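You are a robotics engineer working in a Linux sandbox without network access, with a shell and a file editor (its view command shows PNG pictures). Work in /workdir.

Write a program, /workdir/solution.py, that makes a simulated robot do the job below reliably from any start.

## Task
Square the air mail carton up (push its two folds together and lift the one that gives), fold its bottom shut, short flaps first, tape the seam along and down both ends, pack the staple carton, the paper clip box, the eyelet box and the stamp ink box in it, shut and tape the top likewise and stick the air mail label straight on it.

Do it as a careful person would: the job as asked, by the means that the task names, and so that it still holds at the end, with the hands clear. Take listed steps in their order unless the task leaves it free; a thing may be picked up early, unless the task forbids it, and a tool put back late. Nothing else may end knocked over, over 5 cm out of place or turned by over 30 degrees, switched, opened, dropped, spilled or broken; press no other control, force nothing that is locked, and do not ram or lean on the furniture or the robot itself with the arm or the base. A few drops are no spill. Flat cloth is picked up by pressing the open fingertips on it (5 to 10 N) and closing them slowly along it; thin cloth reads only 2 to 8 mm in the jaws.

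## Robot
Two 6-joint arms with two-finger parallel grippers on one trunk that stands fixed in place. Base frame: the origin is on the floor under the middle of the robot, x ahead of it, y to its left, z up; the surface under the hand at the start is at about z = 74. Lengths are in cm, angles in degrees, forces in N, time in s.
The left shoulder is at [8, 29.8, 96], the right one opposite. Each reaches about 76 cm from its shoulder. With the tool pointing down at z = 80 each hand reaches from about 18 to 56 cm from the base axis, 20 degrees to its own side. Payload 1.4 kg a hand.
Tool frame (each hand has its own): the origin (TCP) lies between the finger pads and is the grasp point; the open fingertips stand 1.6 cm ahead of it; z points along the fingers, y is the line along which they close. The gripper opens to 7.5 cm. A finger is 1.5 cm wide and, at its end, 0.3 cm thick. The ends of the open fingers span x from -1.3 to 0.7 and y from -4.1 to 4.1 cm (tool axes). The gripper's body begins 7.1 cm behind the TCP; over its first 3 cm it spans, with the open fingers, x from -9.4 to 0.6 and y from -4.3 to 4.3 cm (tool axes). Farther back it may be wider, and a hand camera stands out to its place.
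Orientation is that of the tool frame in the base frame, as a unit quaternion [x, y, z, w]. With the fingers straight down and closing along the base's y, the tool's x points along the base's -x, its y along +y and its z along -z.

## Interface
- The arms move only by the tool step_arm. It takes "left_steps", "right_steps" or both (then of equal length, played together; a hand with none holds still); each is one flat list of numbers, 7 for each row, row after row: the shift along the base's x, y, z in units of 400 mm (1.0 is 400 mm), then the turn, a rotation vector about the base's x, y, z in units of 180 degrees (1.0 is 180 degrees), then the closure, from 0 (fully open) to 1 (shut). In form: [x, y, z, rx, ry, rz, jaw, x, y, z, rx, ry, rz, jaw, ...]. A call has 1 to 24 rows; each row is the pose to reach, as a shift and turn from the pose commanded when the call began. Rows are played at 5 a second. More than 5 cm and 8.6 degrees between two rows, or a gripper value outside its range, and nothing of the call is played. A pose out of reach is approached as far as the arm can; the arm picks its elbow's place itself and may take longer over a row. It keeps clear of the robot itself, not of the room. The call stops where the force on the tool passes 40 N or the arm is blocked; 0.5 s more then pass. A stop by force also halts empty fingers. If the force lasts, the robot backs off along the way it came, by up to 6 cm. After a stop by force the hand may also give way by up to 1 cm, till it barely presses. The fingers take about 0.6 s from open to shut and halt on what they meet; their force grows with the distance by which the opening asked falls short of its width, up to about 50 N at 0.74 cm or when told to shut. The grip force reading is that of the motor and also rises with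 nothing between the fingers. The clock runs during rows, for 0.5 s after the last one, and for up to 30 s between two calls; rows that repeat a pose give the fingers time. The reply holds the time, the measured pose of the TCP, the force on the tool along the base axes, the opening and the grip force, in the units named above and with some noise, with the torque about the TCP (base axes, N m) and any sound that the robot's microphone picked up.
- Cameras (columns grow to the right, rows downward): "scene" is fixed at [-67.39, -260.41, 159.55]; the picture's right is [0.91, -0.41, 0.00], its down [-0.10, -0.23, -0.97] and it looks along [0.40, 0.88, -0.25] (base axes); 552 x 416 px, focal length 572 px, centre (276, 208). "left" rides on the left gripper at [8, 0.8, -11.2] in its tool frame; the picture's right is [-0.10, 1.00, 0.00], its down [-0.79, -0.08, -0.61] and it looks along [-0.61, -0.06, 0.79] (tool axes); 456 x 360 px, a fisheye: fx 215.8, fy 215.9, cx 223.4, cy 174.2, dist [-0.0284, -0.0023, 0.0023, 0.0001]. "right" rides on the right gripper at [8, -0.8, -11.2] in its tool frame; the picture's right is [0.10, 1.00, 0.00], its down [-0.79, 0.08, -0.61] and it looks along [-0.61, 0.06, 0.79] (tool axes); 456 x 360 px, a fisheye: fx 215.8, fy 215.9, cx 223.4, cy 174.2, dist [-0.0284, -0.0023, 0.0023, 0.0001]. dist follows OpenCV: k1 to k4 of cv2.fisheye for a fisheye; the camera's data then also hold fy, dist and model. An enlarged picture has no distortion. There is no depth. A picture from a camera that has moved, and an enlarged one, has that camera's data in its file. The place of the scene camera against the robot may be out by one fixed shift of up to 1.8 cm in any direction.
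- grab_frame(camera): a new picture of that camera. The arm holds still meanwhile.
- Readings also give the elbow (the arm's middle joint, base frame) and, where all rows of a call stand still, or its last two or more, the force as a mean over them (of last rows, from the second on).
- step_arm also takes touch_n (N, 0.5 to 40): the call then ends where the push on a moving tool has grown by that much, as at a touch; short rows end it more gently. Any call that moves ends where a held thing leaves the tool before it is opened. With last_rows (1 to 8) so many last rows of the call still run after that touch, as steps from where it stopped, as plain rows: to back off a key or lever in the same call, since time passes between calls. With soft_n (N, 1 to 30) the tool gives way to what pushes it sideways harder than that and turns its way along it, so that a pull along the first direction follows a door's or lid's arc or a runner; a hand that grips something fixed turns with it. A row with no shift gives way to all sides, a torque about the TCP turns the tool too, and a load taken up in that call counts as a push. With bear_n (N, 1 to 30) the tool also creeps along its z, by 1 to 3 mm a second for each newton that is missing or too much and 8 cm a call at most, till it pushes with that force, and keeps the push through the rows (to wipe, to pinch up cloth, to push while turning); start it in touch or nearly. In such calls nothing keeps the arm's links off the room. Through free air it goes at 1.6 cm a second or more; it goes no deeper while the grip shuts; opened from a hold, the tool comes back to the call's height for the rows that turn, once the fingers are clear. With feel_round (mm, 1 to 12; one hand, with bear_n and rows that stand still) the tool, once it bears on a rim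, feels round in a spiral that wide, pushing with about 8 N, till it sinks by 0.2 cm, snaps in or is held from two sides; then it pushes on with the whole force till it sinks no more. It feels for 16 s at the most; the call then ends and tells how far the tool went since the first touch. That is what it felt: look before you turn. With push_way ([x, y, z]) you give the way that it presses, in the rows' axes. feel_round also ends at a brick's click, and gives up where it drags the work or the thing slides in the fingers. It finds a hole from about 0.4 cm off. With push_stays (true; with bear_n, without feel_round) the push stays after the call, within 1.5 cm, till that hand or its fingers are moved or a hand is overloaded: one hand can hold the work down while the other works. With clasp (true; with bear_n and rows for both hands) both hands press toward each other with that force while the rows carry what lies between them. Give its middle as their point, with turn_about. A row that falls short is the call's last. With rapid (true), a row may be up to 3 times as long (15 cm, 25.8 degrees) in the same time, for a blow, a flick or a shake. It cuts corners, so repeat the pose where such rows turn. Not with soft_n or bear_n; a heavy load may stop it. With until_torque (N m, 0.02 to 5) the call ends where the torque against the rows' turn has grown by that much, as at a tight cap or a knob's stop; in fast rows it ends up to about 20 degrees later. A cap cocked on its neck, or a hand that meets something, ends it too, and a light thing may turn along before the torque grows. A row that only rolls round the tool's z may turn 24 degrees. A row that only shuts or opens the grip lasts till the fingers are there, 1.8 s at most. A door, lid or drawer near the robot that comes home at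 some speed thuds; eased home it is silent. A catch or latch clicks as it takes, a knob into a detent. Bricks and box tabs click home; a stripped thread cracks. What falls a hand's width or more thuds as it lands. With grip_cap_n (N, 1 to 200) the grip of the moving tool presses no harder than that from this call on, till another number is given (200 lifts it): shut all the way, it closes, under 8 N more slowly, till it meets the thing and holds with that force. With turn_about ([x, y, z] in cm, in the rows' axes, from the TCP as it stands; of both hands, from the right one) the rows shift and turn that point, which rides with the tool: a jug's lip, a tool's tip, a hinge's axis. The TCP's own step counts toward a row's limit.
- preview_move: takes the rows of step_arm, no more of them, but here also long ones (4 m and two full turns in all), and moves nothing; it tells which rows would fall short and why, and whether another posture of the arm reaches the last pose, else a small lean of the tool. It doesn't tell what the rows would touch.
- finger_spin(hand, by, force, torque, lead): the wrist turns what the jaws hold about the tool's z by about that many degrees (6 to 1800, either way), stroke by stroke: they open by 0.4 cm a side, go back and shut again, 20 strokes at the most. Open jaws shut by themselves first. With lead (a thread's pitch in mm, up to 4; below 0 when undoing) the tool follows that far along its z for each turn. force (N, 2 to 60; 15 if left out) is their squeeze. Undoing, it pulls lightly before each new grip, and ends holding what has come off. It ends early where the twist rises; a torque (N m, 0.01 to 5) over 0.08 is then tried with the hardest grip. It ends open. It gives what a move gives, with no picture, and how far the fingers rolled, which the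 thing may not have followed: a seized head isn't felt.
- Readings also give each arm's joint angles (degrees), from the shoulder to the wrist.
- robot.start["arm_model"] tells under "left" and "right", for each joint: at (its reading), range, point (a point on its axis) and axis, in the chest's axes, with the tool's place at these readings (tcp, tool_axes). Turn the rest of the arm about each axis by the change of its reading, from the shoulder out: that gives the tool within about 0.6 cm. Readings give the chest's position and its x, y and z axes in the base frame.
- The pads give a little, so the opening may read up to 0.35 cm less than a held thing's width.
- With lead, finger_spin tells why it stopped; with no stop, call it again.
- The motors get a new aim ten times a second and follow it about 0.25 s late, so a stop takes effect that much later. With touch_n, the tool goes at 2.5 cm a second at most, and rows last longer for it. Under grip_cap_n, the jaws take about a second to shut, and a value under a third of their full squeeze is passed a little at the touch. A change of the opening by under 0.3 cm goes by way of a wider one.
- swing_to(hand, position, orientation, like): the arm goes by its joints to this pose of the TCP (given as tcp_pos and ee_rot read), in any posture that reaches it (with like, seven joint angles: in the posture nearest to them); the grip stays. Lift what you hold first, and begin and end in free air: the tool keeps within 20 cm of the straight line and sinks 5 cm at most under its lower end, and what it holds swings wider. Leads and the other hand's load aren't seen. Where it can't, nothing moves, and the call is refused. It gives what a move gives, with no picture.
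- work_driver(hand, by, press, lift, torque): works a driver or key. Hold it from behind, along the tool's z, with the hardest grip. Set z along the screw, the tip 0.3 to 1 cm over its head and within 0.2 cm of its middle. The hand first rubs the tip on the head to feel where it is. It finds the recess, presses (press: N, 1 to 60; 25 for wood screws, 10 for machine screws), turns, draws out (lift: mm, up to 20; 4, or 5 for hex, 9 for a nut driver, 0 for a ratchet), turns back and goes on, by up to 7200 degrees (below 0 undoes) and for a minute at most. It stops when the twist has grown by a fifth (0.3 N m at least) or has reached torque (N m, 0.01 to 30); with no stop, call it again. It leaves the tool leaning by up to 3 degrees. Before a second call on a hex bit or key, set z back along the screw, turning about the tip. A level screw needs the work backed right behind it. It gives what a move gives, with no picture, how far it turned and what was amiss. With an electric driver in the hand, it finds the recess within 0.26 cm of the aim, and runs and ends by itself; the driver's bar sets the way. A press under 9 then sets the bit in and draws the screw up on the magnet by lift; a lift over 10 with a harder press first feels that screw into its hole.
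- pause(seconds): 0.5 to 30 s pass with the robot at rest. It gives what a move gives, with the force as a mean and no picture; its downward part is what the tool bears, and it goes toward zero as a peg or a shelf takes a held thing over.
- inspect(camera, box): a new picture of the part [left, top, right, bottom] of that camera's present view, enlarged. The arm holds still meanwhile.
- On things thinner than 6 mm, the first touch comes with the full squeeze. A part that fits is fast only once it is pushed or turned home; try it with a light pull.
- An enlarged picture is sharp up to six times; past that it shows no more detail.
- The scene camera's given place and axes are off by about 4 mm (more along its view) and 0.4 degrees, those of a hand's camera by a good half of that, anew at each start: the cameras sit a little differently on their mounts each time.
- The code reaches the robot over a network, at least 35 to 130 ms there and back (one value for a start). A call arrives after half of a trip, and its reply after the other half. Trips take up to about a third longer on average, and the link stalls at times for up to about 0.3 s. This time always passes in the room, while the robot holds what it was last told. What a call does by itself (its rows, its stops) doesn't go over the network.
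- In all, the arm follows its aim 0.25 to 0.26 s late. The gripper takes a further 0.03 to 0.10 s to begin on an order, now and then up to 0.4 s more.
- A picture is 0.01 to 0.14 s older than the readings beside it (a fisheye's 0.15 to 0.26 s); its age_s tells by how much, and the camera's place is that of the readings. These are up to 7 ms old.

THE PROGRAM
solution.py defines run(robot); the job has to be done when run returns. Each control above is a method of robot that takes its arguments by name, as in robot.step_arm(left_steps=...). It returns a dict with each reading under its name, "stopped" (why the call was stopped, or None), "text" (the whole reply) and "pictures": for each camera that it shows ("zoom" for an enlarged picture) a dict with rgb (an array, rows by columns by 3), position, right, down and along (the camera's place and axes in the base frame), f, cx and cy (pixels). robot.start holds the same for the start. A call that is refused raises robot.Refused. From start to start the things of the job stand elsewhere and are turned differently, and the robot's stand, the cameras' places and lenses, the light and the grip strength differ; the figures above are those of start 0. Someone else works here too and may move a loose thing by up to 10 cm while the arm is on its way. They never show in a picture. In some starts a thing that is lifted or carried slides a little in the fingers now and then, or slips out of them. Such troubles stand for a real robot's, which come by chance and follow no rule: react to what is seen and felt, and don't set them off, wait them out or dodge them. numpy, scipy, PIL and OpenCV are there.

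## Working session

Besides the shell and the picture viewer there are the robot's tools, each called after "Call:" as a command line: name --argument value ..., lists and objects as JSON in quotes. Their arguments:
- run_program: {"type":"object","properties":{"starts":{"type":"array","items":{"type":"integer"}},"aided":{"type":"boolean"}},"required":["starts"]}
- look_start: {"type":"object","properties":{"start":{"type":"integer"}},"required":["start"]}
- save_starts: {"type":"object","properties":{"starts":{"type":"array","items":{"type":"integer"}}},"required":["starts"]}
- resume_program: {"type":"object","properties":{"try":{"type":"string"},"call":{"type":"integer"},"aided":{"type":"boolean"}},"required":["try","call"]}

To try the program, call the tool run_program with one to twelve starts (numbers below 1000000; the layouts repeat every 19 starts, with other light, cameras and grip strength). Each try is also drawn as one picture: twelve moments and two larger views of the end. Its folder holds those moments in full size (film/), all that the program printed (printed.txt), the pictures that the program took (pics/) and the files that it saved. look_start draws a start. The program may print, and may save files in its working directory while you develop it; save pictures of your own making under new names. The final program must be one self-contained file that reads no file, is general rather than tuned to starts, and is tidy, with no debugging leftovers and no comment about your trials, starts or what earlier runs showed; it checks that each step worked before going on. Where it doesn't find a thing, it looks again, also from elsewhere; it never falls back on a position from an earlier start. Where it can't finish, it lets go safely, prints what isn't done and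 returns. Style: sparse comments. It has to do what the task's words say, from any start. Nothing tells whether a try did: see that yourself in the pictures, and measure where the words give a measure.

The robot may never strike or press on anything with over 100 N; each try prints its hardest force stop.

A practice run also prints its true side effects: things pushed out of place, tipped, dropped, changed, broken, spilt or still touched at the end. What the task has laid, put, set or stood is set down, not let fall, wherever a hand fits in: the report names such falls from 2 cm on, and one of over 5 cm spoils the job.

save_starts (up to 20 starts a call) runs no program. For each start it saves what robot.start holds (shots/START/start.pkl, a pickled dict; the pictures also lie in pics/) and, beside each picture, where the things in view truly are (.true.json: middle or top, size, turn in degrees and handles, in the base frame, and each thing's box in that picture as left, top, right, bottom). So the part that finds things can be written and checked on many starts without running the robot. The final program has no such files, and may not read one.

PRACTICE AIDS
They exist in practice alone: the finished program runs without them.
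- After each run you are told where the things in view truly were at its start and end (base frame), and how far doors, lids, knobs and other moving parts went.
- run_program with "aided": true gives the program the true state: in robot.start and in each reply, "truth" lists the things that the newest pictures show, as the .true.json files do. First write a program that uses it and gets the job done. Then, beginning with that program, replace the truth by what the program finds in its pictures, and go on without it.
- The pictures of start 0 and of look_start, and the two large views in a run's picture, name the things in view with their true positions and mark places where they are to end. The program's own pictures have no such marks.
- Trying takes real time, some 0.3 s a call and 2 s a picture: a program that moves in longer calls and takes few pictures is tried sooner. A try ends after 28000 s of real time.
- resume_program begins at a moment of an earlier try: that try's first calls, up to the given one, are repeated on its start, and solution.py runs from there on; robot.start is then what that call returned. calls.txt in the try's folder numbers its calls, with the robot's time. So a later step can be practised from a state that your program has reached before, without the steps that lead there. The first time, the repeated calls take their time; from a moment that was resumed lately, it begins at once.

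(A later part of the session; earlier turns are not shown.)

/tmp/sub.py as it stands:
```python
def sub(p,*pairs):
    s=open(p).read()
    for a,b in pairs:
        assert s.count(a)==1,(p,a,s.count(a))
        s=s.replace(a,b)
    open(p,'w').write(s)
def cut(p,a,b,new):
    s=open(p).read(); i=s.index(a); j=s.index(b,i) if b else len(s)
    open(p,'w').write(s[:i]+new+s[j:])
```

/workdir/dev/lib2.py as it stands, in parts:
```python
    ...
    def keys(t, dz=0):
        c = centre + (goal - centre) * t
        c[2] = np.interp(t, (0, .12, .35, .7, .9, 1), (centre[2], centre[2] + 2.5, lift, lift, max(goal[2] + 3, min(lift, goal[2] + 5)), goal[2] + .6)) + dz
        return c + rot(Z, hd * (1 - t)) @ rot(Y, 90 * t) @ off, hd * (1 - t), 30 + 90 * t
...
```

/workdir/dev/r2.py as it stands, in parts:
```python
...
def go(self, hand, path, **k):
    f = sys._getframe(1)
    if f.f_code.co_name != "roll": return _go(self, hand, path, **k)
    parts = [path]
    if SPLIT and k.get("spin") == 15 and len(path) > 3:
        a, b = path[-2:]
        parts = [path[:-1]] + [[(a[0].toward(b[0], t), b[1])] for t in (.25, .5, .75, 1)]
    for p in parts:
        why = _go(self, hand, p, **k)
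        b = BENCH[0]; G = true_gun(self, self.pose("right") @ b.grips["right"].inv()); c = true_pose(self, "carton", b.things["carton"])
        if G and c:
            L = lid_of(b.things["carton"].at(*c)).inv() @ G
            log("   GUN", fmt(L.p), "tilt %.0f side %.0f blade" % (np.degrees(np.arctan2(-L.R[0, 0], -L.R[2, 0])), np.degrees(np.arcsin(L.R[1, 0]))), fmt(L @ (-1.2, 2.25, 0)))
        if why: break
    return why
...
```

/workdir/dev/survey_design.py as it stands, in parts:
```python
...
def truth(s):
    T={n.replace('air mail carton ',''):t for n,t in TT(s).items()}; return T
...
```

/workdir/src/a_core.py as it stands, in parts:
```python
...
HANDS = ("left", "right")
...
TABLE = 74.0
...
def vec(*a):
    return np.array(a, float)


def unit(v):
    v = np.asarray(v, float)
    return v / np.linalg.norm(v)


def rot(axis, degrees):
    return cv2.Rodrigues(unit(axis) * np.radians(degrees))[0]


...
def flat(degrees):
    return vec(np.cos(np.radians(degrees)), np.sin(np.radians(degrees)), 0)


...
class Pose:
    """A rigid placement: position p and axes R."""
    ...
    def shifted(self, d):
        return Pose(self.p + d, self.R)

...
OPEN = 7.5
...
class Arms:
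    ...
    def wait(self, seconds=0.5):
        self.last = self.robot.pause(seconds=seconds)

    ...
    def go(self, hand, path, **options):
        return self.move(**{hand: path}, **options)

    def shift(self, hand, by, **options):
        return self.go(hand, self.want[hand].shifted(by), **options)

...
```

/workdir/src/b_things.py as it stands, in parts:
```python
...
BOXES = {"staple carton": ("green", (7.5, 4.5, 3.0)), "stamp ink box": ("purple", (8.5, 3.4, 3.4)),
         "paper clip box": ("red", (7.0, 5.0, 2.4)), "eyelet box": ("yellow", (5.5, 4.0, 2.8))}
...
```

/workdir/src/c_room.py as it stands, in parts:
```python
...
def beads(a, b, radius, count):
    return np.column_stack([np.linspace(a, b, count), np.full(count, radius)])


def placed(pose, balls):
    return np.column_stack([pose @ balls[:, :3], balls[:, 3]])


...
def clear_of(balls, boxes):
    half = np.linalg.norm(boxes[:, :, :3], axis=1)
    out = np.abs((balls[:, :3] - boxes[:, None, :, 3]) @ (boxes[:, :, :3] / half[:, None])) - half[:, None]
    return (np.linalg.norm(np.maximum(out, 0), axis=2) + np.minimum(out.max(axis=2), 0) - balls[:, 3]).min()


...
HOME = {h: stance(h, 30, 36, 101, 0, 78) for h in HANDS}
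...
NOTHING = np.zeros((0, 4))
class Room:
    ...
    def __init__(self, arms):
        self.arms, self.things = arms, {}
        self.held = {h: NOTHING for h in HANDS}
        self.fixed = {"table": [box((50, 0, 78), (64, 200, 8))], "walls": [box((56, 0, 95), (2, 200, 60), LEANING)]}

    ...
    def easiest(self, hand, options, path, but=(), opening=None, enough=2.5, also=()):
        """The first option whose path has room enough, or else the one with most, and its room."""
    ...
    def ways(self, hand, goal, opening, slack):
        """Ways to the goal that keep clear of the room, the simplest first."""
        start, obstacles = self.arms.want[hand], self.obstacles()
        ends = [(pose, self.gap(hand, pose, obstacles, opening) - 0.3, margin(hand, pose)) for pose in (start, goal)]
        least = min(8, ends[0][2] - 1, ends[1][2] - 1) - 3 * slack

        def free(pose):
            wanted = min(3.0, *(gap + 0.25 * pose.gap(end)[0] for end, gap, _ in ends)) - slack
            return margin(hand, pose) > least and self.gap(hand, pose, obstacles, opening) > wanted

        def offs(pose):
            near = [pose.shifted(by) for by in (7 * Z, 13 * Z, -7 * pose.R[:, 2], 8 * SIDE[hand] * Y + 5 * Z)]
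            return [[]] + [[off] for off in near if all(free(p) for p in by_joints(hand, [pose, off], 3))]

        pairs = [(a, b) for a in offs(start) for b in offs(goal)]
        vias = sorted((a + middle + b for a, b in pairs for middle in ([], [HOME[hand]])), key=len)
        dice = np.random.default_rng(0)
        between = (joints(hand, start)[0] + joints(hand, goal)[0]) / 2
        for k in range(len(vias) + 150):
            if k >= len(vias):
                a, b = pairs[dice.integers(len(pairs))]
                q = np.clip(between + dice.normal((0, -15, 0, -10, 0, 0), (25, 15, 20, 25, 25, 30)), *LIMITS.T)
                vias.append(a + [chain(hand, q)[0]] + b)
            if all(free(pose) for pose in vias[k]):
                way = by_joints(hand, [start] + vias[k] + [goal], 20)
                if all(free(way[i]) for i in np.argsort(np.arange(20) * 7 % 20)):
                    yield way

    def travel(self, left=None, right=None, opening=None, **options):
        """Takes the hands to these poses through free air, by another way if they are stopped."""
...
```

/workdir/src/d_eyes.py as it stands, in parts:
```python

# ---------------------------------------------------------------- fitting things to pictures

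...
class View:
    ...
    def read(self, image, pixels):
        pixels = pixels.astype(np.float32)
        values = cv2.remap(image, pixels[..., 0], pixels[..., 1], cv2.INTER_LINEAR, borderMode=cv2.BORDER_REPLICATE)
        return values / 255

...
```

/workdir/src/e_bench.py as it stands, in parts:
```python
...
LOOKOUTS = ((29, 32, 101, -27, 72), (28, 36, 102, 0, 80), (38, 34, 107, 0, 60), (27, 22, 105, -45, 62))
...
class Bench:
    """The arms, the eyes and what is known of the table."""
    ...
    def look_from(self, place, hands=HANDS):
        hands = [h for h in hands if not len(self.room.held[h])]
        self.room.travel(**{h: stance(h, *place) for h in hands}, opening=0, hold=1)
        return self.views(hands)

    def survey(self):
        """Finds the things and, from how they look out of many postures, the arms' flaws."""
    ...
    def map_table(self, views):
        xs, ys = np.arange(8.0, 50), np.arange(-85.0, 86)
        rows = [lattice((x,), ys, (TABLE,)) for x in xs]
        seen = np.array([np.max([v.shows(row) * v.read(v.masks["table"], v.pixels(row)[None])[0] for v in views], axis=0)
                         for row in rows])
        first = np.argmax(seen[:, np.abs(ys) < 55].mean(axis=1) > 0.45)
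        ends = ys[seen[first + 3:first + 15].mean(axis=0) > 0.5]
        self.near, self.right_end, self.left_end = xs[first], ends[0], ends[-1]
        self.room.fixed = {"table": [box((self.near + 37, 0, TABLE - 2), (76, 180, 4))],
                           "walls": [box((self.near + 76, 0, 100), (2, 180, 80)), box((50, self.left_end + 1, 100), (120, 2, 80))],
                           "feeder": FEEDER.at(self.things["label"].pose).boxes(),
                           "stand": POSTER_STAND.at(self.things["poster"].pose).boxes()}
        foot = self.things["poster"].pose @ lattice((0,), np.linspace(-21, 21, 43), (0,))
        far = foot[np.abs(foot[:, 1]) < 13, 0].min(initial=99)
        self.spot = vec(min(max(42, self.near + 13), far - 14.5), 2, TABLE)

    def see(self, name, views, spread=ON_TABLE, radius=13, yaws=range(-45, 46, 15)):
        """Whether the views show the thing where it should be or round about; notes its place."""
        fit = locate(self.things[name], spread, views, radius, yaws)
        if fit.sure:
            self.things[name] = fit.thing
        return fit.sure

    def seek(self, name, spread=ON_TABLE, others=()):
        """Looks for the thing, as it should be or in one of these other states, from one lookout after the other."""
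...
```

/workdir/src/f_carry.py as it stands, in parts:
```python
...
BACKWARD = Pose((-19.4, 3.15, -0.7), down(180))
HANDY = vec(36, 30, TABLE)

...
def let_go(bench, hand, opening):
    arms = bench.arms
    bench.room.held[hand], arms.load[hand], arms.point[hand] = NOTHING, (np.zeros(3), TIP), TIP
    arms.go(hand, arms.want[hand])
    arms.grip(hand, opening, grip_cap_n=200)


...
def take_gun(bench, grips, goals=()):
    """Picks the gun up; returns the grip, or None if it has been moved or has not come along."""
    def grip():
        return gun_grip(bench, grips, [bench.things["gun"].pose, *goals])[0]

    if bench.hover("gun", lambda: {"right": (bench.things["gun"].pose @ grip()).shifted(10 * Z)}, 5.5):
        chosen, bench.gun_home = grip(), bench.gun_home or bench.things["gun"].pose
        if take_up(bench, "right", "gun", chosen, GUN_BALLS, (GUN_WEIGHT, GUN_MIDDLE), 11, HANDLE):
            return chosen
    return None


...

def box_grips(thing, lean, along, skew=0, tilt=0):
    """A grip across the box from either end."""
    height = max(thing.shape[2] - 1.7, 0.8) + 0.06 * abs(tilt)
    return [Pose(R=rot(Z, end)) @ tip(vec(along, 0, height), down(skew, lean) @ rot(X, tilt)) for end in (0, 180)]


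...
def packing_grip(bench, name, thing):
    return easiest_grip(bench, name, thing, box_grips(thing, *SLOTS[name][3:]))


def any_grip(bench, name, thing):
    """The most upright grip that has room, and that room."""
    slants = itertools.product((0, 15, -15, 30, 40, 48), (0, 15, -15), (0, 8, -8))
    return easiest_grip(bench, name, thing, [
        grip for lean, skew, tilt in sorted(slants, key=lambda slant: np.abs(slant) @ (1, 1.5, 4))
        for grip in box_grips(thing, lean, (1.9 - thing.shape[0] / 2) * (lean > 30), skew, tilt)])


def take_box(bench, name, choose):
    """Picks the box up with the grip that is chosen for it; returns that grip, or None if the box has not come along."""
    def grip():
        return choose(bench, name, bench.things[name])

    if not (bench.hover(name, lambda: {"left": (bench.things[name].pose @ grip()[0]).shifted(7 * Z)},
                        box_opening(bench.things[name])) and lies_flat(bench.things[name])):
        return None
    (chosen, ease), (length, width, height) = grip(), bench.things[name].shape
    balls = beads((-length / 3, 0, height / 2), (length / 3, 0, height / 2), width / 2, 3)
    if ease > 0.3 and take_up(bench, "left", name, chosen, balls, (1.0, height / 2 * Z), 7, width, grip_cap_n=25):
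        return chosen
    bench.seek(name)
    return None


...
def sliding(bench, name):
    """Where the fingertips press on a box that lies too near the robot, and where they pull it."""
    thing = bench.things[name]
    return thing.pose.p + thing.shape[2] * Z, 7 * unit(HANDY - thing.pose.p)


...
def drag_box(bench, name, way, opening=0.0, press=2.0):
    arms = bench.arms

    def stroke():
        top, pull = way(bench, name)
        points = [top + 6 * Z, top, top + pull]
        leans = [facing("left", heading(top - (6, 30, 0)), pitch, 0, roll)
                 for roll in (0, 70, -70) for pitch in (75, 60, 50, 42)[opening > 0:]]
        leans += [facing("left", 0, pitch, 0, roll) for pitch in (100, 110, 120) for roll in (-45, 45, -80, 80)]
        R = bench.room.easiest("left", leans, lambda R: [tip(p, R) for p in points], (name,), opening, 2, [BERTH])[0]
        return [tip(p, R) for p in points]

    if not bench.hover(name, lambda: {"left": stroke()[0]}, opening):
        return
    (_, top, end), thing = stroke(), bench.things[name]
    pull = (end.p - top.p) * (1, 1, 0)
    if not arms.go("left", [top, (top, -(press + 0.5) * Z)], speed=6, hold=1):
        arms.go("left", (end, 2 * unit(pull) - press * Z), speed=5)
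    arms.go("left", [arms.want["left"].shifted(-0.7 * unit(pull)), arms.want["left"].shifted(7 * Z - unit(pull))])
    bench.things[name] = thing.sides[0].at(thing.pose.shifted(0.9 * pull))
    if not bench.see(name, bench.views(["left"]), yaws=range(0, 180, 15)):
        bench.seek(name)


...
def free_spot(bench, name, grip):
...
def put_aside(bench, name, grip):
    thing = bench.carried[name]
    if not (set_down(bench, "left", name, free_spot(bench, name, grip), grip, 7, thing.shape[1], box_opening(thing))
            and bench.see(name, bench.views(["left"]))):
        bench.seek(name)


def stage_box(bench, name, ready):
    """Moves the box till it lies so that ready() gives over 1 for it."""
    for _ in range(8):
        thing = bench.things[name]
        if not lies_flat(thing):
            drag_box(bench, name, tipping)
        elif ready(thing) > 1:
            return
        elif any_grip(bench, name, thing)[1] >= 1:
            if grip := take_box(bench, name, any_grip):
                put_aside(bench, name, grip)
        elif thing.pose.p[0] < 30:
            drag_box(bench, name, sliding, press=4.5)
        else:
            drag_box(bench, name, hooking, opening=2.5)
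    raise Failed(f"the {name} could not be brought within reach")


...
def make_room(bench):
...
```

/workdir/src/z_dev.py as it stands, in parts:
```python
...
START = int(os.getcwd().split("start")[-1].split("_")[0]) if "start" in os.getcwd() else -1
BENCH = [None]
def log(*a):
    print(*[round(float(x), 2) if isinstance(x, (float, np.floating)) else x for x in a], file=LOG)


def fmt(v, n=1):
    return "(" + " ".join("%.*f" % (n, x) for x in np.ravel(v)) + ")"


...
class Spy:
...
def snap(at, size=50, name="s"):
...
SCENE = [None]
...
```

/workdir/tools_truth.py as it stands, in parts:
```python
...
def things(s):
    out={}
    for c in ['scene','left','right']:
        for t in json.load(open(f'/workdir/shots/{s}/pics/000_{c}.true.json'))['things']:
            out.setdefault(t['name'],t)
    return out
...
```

```bash
cd /workdir && for d in runs/05[578]_*; do s=${d##*start}; echo "$((s%19)) $(grep '^near' $d/log.txt)"; done | sort -n | awk '!a[$1]++'; sed -n 60,90p dev/dry.py; sed -n 1,135p src/z_dev.py
```

```text
0 near 20.0 ends 64.0 -75.0 spot [42.  2. 74.]
1 near 18.0 ends 75.0 -65.0 spot [42.  2. 74.]
2 near 25.0 ends 75.0 -65.0 spot [42.  2. 74.]
3 near 25.0 ends 65.0 -75.0 spot [42.  2. 74.]
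4 near 20.0 ends 79.0 -60.0 spot [42.  2. 74.]
5 near 16.0 ends 74.0 -65.0 spot [42.  2. 74.]
6 
7 near 16.0 ends 69.0 -70.0 spot [42.  2. 74.]
8 near 20.0 ends 65.0 -75.0 spot [42.  2. 74.]
9 near 30.0 ends 64.0 -75.0 spot [43.  2. 74.]
10 near 30.0 ends 75.0 -65.0 spot [43.  2. 74.]
11 near 16.0 ends 65.0 -76.0 spot [42.  2. 74.]
12 near 20.0 ends 75.0 -65.0 spot [42.  2. 74.]
13 near 16.0 ends 65.0 -74.0 spot [42.  2. 74.]
14 near 25.0 ends 75.0 -65.0 spot [42.  2. 74.]
15 near 15.0 ends 70.0 -70.0 spot [42.  2. 74.]
16 near 25.0 ends 70.0 -70.0 spot [42.  2. 74.]
17 near 20.0 ends 70.0 -70.0 spot [42.  2. 74.]
18 near 25.0 ends 65.0 -75.0 spot [42.  2. 74.]
probed=lambda *a: [0]
def check_flaps(bench,pair):
    bench.look_from(LOOKOUTS[0]); return flaps(bench,pair)
_n=[0]
def in_carton(*a):
    _n[0]+=1; return _n[0]%2==0
seat_in_hand=lambda b: BACKWARD
def taped(b):
    b.look_from(LOOKOUTS[0]); return True
class Fit:
    sure=True; share=1.; count=1
    def __init__(s,t,*a): s.thing=t[0]
_tp=taping_place
def taping_place(b):
    p=_tp(b); INFO.append('tape'+fmt((*p.p[:2],heading(p.R[:,0])),0)); return p
_lp=label_plan
def label_plan(b):
    r=_lp(b); g,_,lid=r; INFO.append('label skew %.0f pitch %.0f hd %.0f'%(np.degrees(np.arcsin(g.R[1,2])),np.degrees(np.arcsin(abs(g.R[0,1]))),heading(lid.R[:,0]))); return r
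INFO=[]
if os.path.exists('/workdir/dev/dry_patch.py'): exec(open('/workdir/dev/dry_patch.py').read())
for k in map(int,sys.argv[2:]):
    A,E,V,d,F=load2(k); bot=Fake(d['start']); b=BENCH[0]=Bench(bot); worst.clear(); INFO.clear(); t0=time.process_time()
    for n,(p,s) in F.items(): b.things[n]=(FLAT_CARTON if n=='carton' else KINDS[n]).at(p)
    b.map_table(V[:8]); b.arms.want=dict(HOME); msg=''
    try:
        for words,step in STEPS[1:int(sys.argv[1])+1]: step(b)
    except Failed as e: msg='FAILED %s: %s @%s'%(words,e,[f.name for f in traceback.extract_tb(e.__traceback__)][2:])
    print(k,'spot %.0f %.0f flat %.0f %.0f'%(*b.spot[:2],*b.flat_spot[:2]),'park',fmt((b.gun_park@ROLL)[:2],0),round(heading(b.gun_park.R[:,0])),'t=%.0f n=%d pics=%d cpu=%.0f'%(bot.t,bot.n,bot.pics,time.process_time()-t0),*INFO,msg)
    by={}
    if os.environ.get('FROM'): [worst.pop(k) for k in list(worst) if k[0].split(':')[0] in ('open_flat','slide_flat','fold_short','fold_long') and 'arm' in k[1] or k[0] in ('let_go','take_label','dab')]
    for (who,what),v in worst.items(): by.setdefault(who,[]).append('%s %.1f'%(what,v))


# ---------------------------------------------------------------- development aids
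import os, pickle, time, json, sys, traceback
np.set_printoptions(precision=2, suppress=True, linewidth=200)
LOG = open("log.txt", "a", buffering=1)
START = int(os.getcwd().split("start")[-1].split("_")[0]) if "start" in os.getcwd() else -1
BENCH = [None]


def log(*a):
    print(*[round(float(x), 2) if isinstance(x, (float, np.floating)) else x for x in a], file=LOG)


def fmt(v, n=1):
    return "(" + " ".join("%.*f" % (n, x) for x in np.ravel(v)) + ")"


def caller():
    f = sys._getframe(2)
    while f.f_code.co_name in ("both", "go", "shift", "grip", "move", "_play", "call", "wait", "<lambda>", "<listcomp>", "spy_move", "travel", "follow", "<genexpr>", "<dictcomp>", "views", "view", "look_from", "seek", "hover"): f = f.f_back
    return "%s:%d" % (f.f_code.co_name, f.f_lineno - f.f_code.co_firstlineno)


class Spy:
    def __init__(self, robot):
        self.r, self.start, self.Refused, self.n, self.truth, self.fresh, self.t = robot, robot.start, robot.Refused, 0, {}, {}, 0
        self.note(robot.start)

    def note(self, r):
        if r.get("truth"):
            self.fresh = {t["name"].replace("air mail carton ", ""): t for t in r["truth"]}
            self.truth.update(self.fresh)
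        self.t = r.get("time_s", self.t)

    def __getattr__(self, name):
        f = getattr(self.r, name)

        def call(**k):
            self.n += 1
            r = f(**k)
            self.note(r)
            if r.get("stopped") and "as much as was asked" not in r["stopped"]:
                log("   [%d] STOP %s" % (self.n, str(r["stopped"])[:150]))
            for line in r["text"].split("\n"):
                if line and not line.startswith(("left_", "right_", "time_s", "chest", "left joints", "right joints", "taken", "stopped", "stops so far")) and "times; it has" not in line:
                    log("   [%d] %s" % (self.n, line[:200]))
            return r
        return call


def state(A, tag="", hands=HANDS):
    s = "[%d] %s" % (A.robot.n, tag)
    for h in hands:
        p = A.pose(h)
        e, r = p.p - A.want[h].p, rotvec(p.R @ A.want[h].R.T)
        s += " | %s %s e%s%s F%s w%.1f" % (h[0], fmt(A.tip(h)), fmt(e), " r" + fmt(r, 0) if np.abs(r).max() > 2.5 else "", fmt(A.force(h), 0), A.width(h))
    log(s + "  " + angles(A))


def angles(A):
    skip = ("back wall", "right wall")
    return " ".join("%s=%.0f" % ("".join(w[0] for w in n.split()[:2]), t["now"]) for n, t in sorted(A.robot.fresh.items()) if abs(t.get("now", 0)) > 4 and n not in skip)


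_move = Arms.move
def spy_move(self, left=None, right=None, **k):
    why = _move(self, left, right, **k)
    f = sys._getframe(1)
    state(self, ("~" if "travel" in (f.f_code.co_name, f.f_back.f_code.co_name) else "") + caller(), [h for h, p in zip(HANDS, (left, right)) if p is not None])
    if caller().split(":")[0] in SNAPS and SCENE[0] and os.path.exists("/workdir/dev/snap_%d" % START):
        snap(middle_of(BENCH[0].things["carton"]) + 5 * Z, SNAPS[caller().split(":")[0]], caller().split(":")[0])
    return why
Arms.move = spy_move


def true_pose(A, name, thing):
    T = A.robot.fresh
    if name == "carton":
        mine, seen = [], []
        names = [w + s for w in ("front", "left", "back", "right") for s in (" wall", " bottom flap", " top flap")]
        A_ = A.robot.truth
        if "left wall" not in A_: return None
        shape = [A_["left wall"]["now"]] + [A_.get(w + s, {}).get("now", 0) for s in (" bottom flap", " top flap") for w in ("front", "left", "back", "right")]
        for n, b in zip(names, carton_boxes(shape)):
            if n in T and "centre" in T[n]: mine.append(b[:, 3]); seen.append(T[n]["centre"])
        if len(mine) < 4: return None
        mine, seen = np.array(mine), np.array(seen, float)
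        R = Rotation.align_vectors(seen - seen.mean(0), mine - mine.mean(0))[0].as_matrix()
        return Pose(seen.mean(0) - R @ mine.mean(0), R), np.array(shape)
    t = T.get({"gun": "blue tape gun", "label": "air mail label"}.get(name, name))
    if not t: return None
    R = rot(Z, t["yaw"] + 90 * (name == "label"))
    if name in BOXES:
        if (R.T @ thing.pose.R)[0, 0] < 0: R = R @ rot(Z, 180)
        return Pose(vec(*t["centre"]) - thing.shape[2] / 2 * Z, R), thing.shape
    return Pose(vec(*t["centre"]) + (R @ vec(14.25, -5.3, 0) if name == "gun" else 0), R), thing.shape


FITS = []
_fit = Fit.__init__
def spy_fit(self, *a, **k):
    _fit(self, *a, **k); FITS.append(self); del FITS[:-8]
Fit.__init__ = spy_fit


def draw(v, things, reach=4, k=1.5):
    im = cv2.resize(v.rgb.astype(np.uint8)[:, :, ::-1], None, fx=k, fy=k, interpolation=cv2.INTER_CUBIC)
    for t in things:
        w, l, P, o = v.outline(t.colours, t.boxes(), 5)
        if not len(w): continue
        for p, x in zip(v.pixels(P), v.edges(t.colours[w], P, o, reach)):
            cv2.circle(im, tuple(int(a) for a in ((p + .5) * k - .5) * 16), 14, (0, 255, 0) if abs(x) < 1.5 else (255, 0, 255) if np.isnan(x) else (0, 0, 255) if x > 99 else (0, 255, 255), -1, cv2.LINE_AA, 4)
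    return im


def keep(tag, views, things):
    n = BENCH[0].arms.robot.n
    cv2.imwrite("v_%03d_%s.jpg" % (n, tag), np.hstack([draw(v, things) for v in views[-2:]]))
    pickle.dump(pack(dict(views=[dict(lens=dict(v.lens, rgb=cv2.imencode(".jpg", v.rgb, (1, 97))[1]), pose=v.pose, balls=v.balls, hand=v.hand, cast=BENCH[0].eyes.casts[v.hand]) for v in views],
                          things=[(t.pose, t.shape) for t in things], truth=BENCH[0].arms.robot.fresh)), open("v_%03d_%s.pkl" % (n, tag), "wb"))


def report(b, name, extra=""):
    t = b.things[name]; true = true_pose(b.arms, name, t)
    s = "[%d] SEE %s %s hd %.0f %s" % (b.arms.robot.n, name, fmt(t.pose.p), heading(t.pose.R[:, 0]), extra)
    if name == "carton": s += " shape" + fmt(t.shape, 0)
    if true:
        s += " ERR" + fmt(t.pose.p - true[0].p) + fmt(rotvec(t.pose.R @ true[0].R.T))
        if name == "carton": s += fmt(t.shape - true[1], 0)
    log(s)


_see = Bench.see
def spy_see(self, name, views, *a, **k):
```

```bash
cd /workdir && cp -r src dev/src_v2 && python - <<'EOF'
exec(open('/tmp/sub.py').read())
sub('src/f_carry.py',
('HANDY = vec(36, 30, TABLE)','HANDY = vec(40, 32, TABLE)'),
('''def box_grips(thing, lean''','''def box_balls(thing):
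    length, width, height = thing.shape
    return beads((-length / 3, 0, height / 2), (length / 3, 0, height / 2), width / 2, 3)


def seek_boxes(bench, name):
    """Looks for the box, and at the others, which it may have struck."""
    views = bench.seek(name)
    for other in BOXES.keys() & bench.things.keys() - {name}:
        bench.see(other, views, yaws=range(0, 180, 15))


def box_grips(thing, lean'''),
('''    (chosen, ease), (length, width, height) = grip(), bench.things[name].shape
    balls = beads((-length / 3, 0, height / 2), (length / 3, 0, height / 2), width / 2, 3)
''','''    (chosen, ease), (_, width, height), balls = grip(), bench.things[name].shape, box_balls(bench.things[name])
'''),
('''        return chosen
    bench.seek(name)
    return None''','''        return chosen
    seek_boxes(bench, name)
    return None'''),
('''    """Where the fingertips press on a box that lies too near the robot, and where they pull it."""
    thing = bench.things[name]
    return thing.pose.p + thing.shape[2] * Z, 7 * unit(HANDY - thing.pose.p)
''','''    """Where the fingertips press on a box that lies too near something else, and where they pull it."""
    thing, obstacles = bench.things[name], bench.room.obstacles((name, "table"))

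    def merit(pull):
        rooms = [clear_of(placed(thing.pose.shifted(t * pull), box_balls(thing)), obstacles) for t in (0.3, 0.65, 1)]
        end = thing.pose.p + pull
        return np.minimum(rooms, (1, 2, 4.5)).sum() - 0.2 * np.linalg.norm(end - HANDY) + min(end[0] - bench.near - 5, 0)

    return thing.pose @ (thing.shape[2] * Z), max((7 * flat(angle) for angle in range(0, 360, 20)), key=merit)
'''),
('''    if not bench.see(name, bench.views(["left"]), yaws=range(0, 180, 15)):
        bench.seek(name)
''','''    seek_boxes(bench, name)
'''),
('''            and bench.see(name, bench.views(["left"]))):
        bench.seek(name)
''','''            and bench.see(name, bench.views(["left"]))):
        seek_boxes(bench, name)
'''),
('elif thing.pose.p[0] < 30:','elif thing.pose.p[0] < 55:'))
sub('src/j_pack.py',('''    bench.things[name] = thing
    bench.seek(name)
''','''    bench.things[name] = thing
    seek_boxes(bench, name)
'''))
sub('src/c_room.py',
('''        self.held = {h: NOTHING for h in HANDS}
''','''        self.held, self.halfway = {h: NOTHING for h in HANDS}, dict(HOME)
'''),
('[HOME[hand]])), key=len)','[self.halfway[hand]])), key=len)'))
sub('src/e_bench.py',
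('''        foot = self.things["poster"]''','''        self.room.halfway["left"] = HOME["left"].shifted(max(self.near - 20, 0) * X)
        foot = self.things["poster"]'''))
EOF
cat > dev/r5.py <<'EOF'
def tell(b, tag):
    b.arms.wait(0.5); T = b.arms.robot.truth
    for n in BOXES:
        t, m = T[n], b.things.get(n)
        log("  ", tag, n, "true", fmt(t["centre"]), t["yaw"], {k: v for k, v in t.items() if k not in ("name", "centre", "yaw", "box", "boxes")} if tag == "K" else "",
            "mine", m and fmt(m.pose @ (0, 0, m.shape[2] / 2)), m and fmt(m.shape), m and "tilt %.0f" % np.degrees(np.arccos(m.pose.R[2, 2])))
def run(robot):
    spy = Spy(robot); b = BENCH[0] = Bench(spy); SCENE[0] = robot.start["pictures"]["scene"]
    b.survey(); make_room(b); tell(b, "K")
    dice = np.random.default_rng(START); names = list(BOXES); a = b.arms
    for k in range(DROPS):
        name = names[(k + START) % 4]; other = names[(k + START + 1 + dice.integers(3)) % 4]; mode = MODES[(k // 2 + k + START) % len(MODES)]
        try:
            stage_box(b, name, lambda t: any_grip(b, name, t)[1])
            grip = take_box(b, name, any_grip)
            if not grip: continue
            thing = b.carried[name]; at = b.things[other].pose.p + dice.uniform(1, 4) * flat(dice.uniform(0, 360))
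            if mode != "on": at = free_spot(b, name, grip).p
            tilt = {"on": np.eye(3), "edge": rot(X, 68), "end": rot(Y, 68)}[mode]
            poses = [Pose(at + {"on": dice.uniform(5, 16), "edge": 6.5, "end": 7}[mode] * Z, rot(Z, y) @ t) @ grip for y in dice.permutation(np.arange(0, 360, 20)) for t in (tilt, tilt.T)]
            pose, ease = b.room.easiest("left", poses, lambda p: [p, p.shifted(5 * Z)], enough=1.5, opening=7)
            log("==== DROP", k, name, mode, other, "ease", ease)
            b.room.travel(left=pose.shifted(5 * Z)); a.go("left", pose, speed=8)
            let_go(b, "left", min(thing.shape[1] + 2.5, OPEN)); a.shift("left", 5 * Z)
            b.things[name] = b.carried.pop(name)
            b.look_from(LOOKOUTS[0]); snap(vec(*spy.truth[name]["centre"]), 26, "drop%d" % k)
            seek_boxes(b, name); tell(b, "D")
            for n in (name, other): stage_box(b, n, lambda t: packing_grip(b, n, t)[1])
            b.look_from(LOOKOUTS[0]); tell(b, "R")
        except Exception as e:
            log("FAILED", k, repr(e) if isinstance(e, Failed) else traceback.format_exc()); tell(b, "F")
            for place in LOOKOUTS: b.look_from(place)
            if b.carried: return
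            names = [n for n in names if abs(spy.truth[n]["centre"][2] - TABLE - BOXES[n][1][2] / 2) < 0.2]
            if len(names) < 4: return
DROPS, MODES = 10, ("on", "edge", "on", "end", "on")
EOF
./mk.sh dev/r5.py
```

```text
built
```

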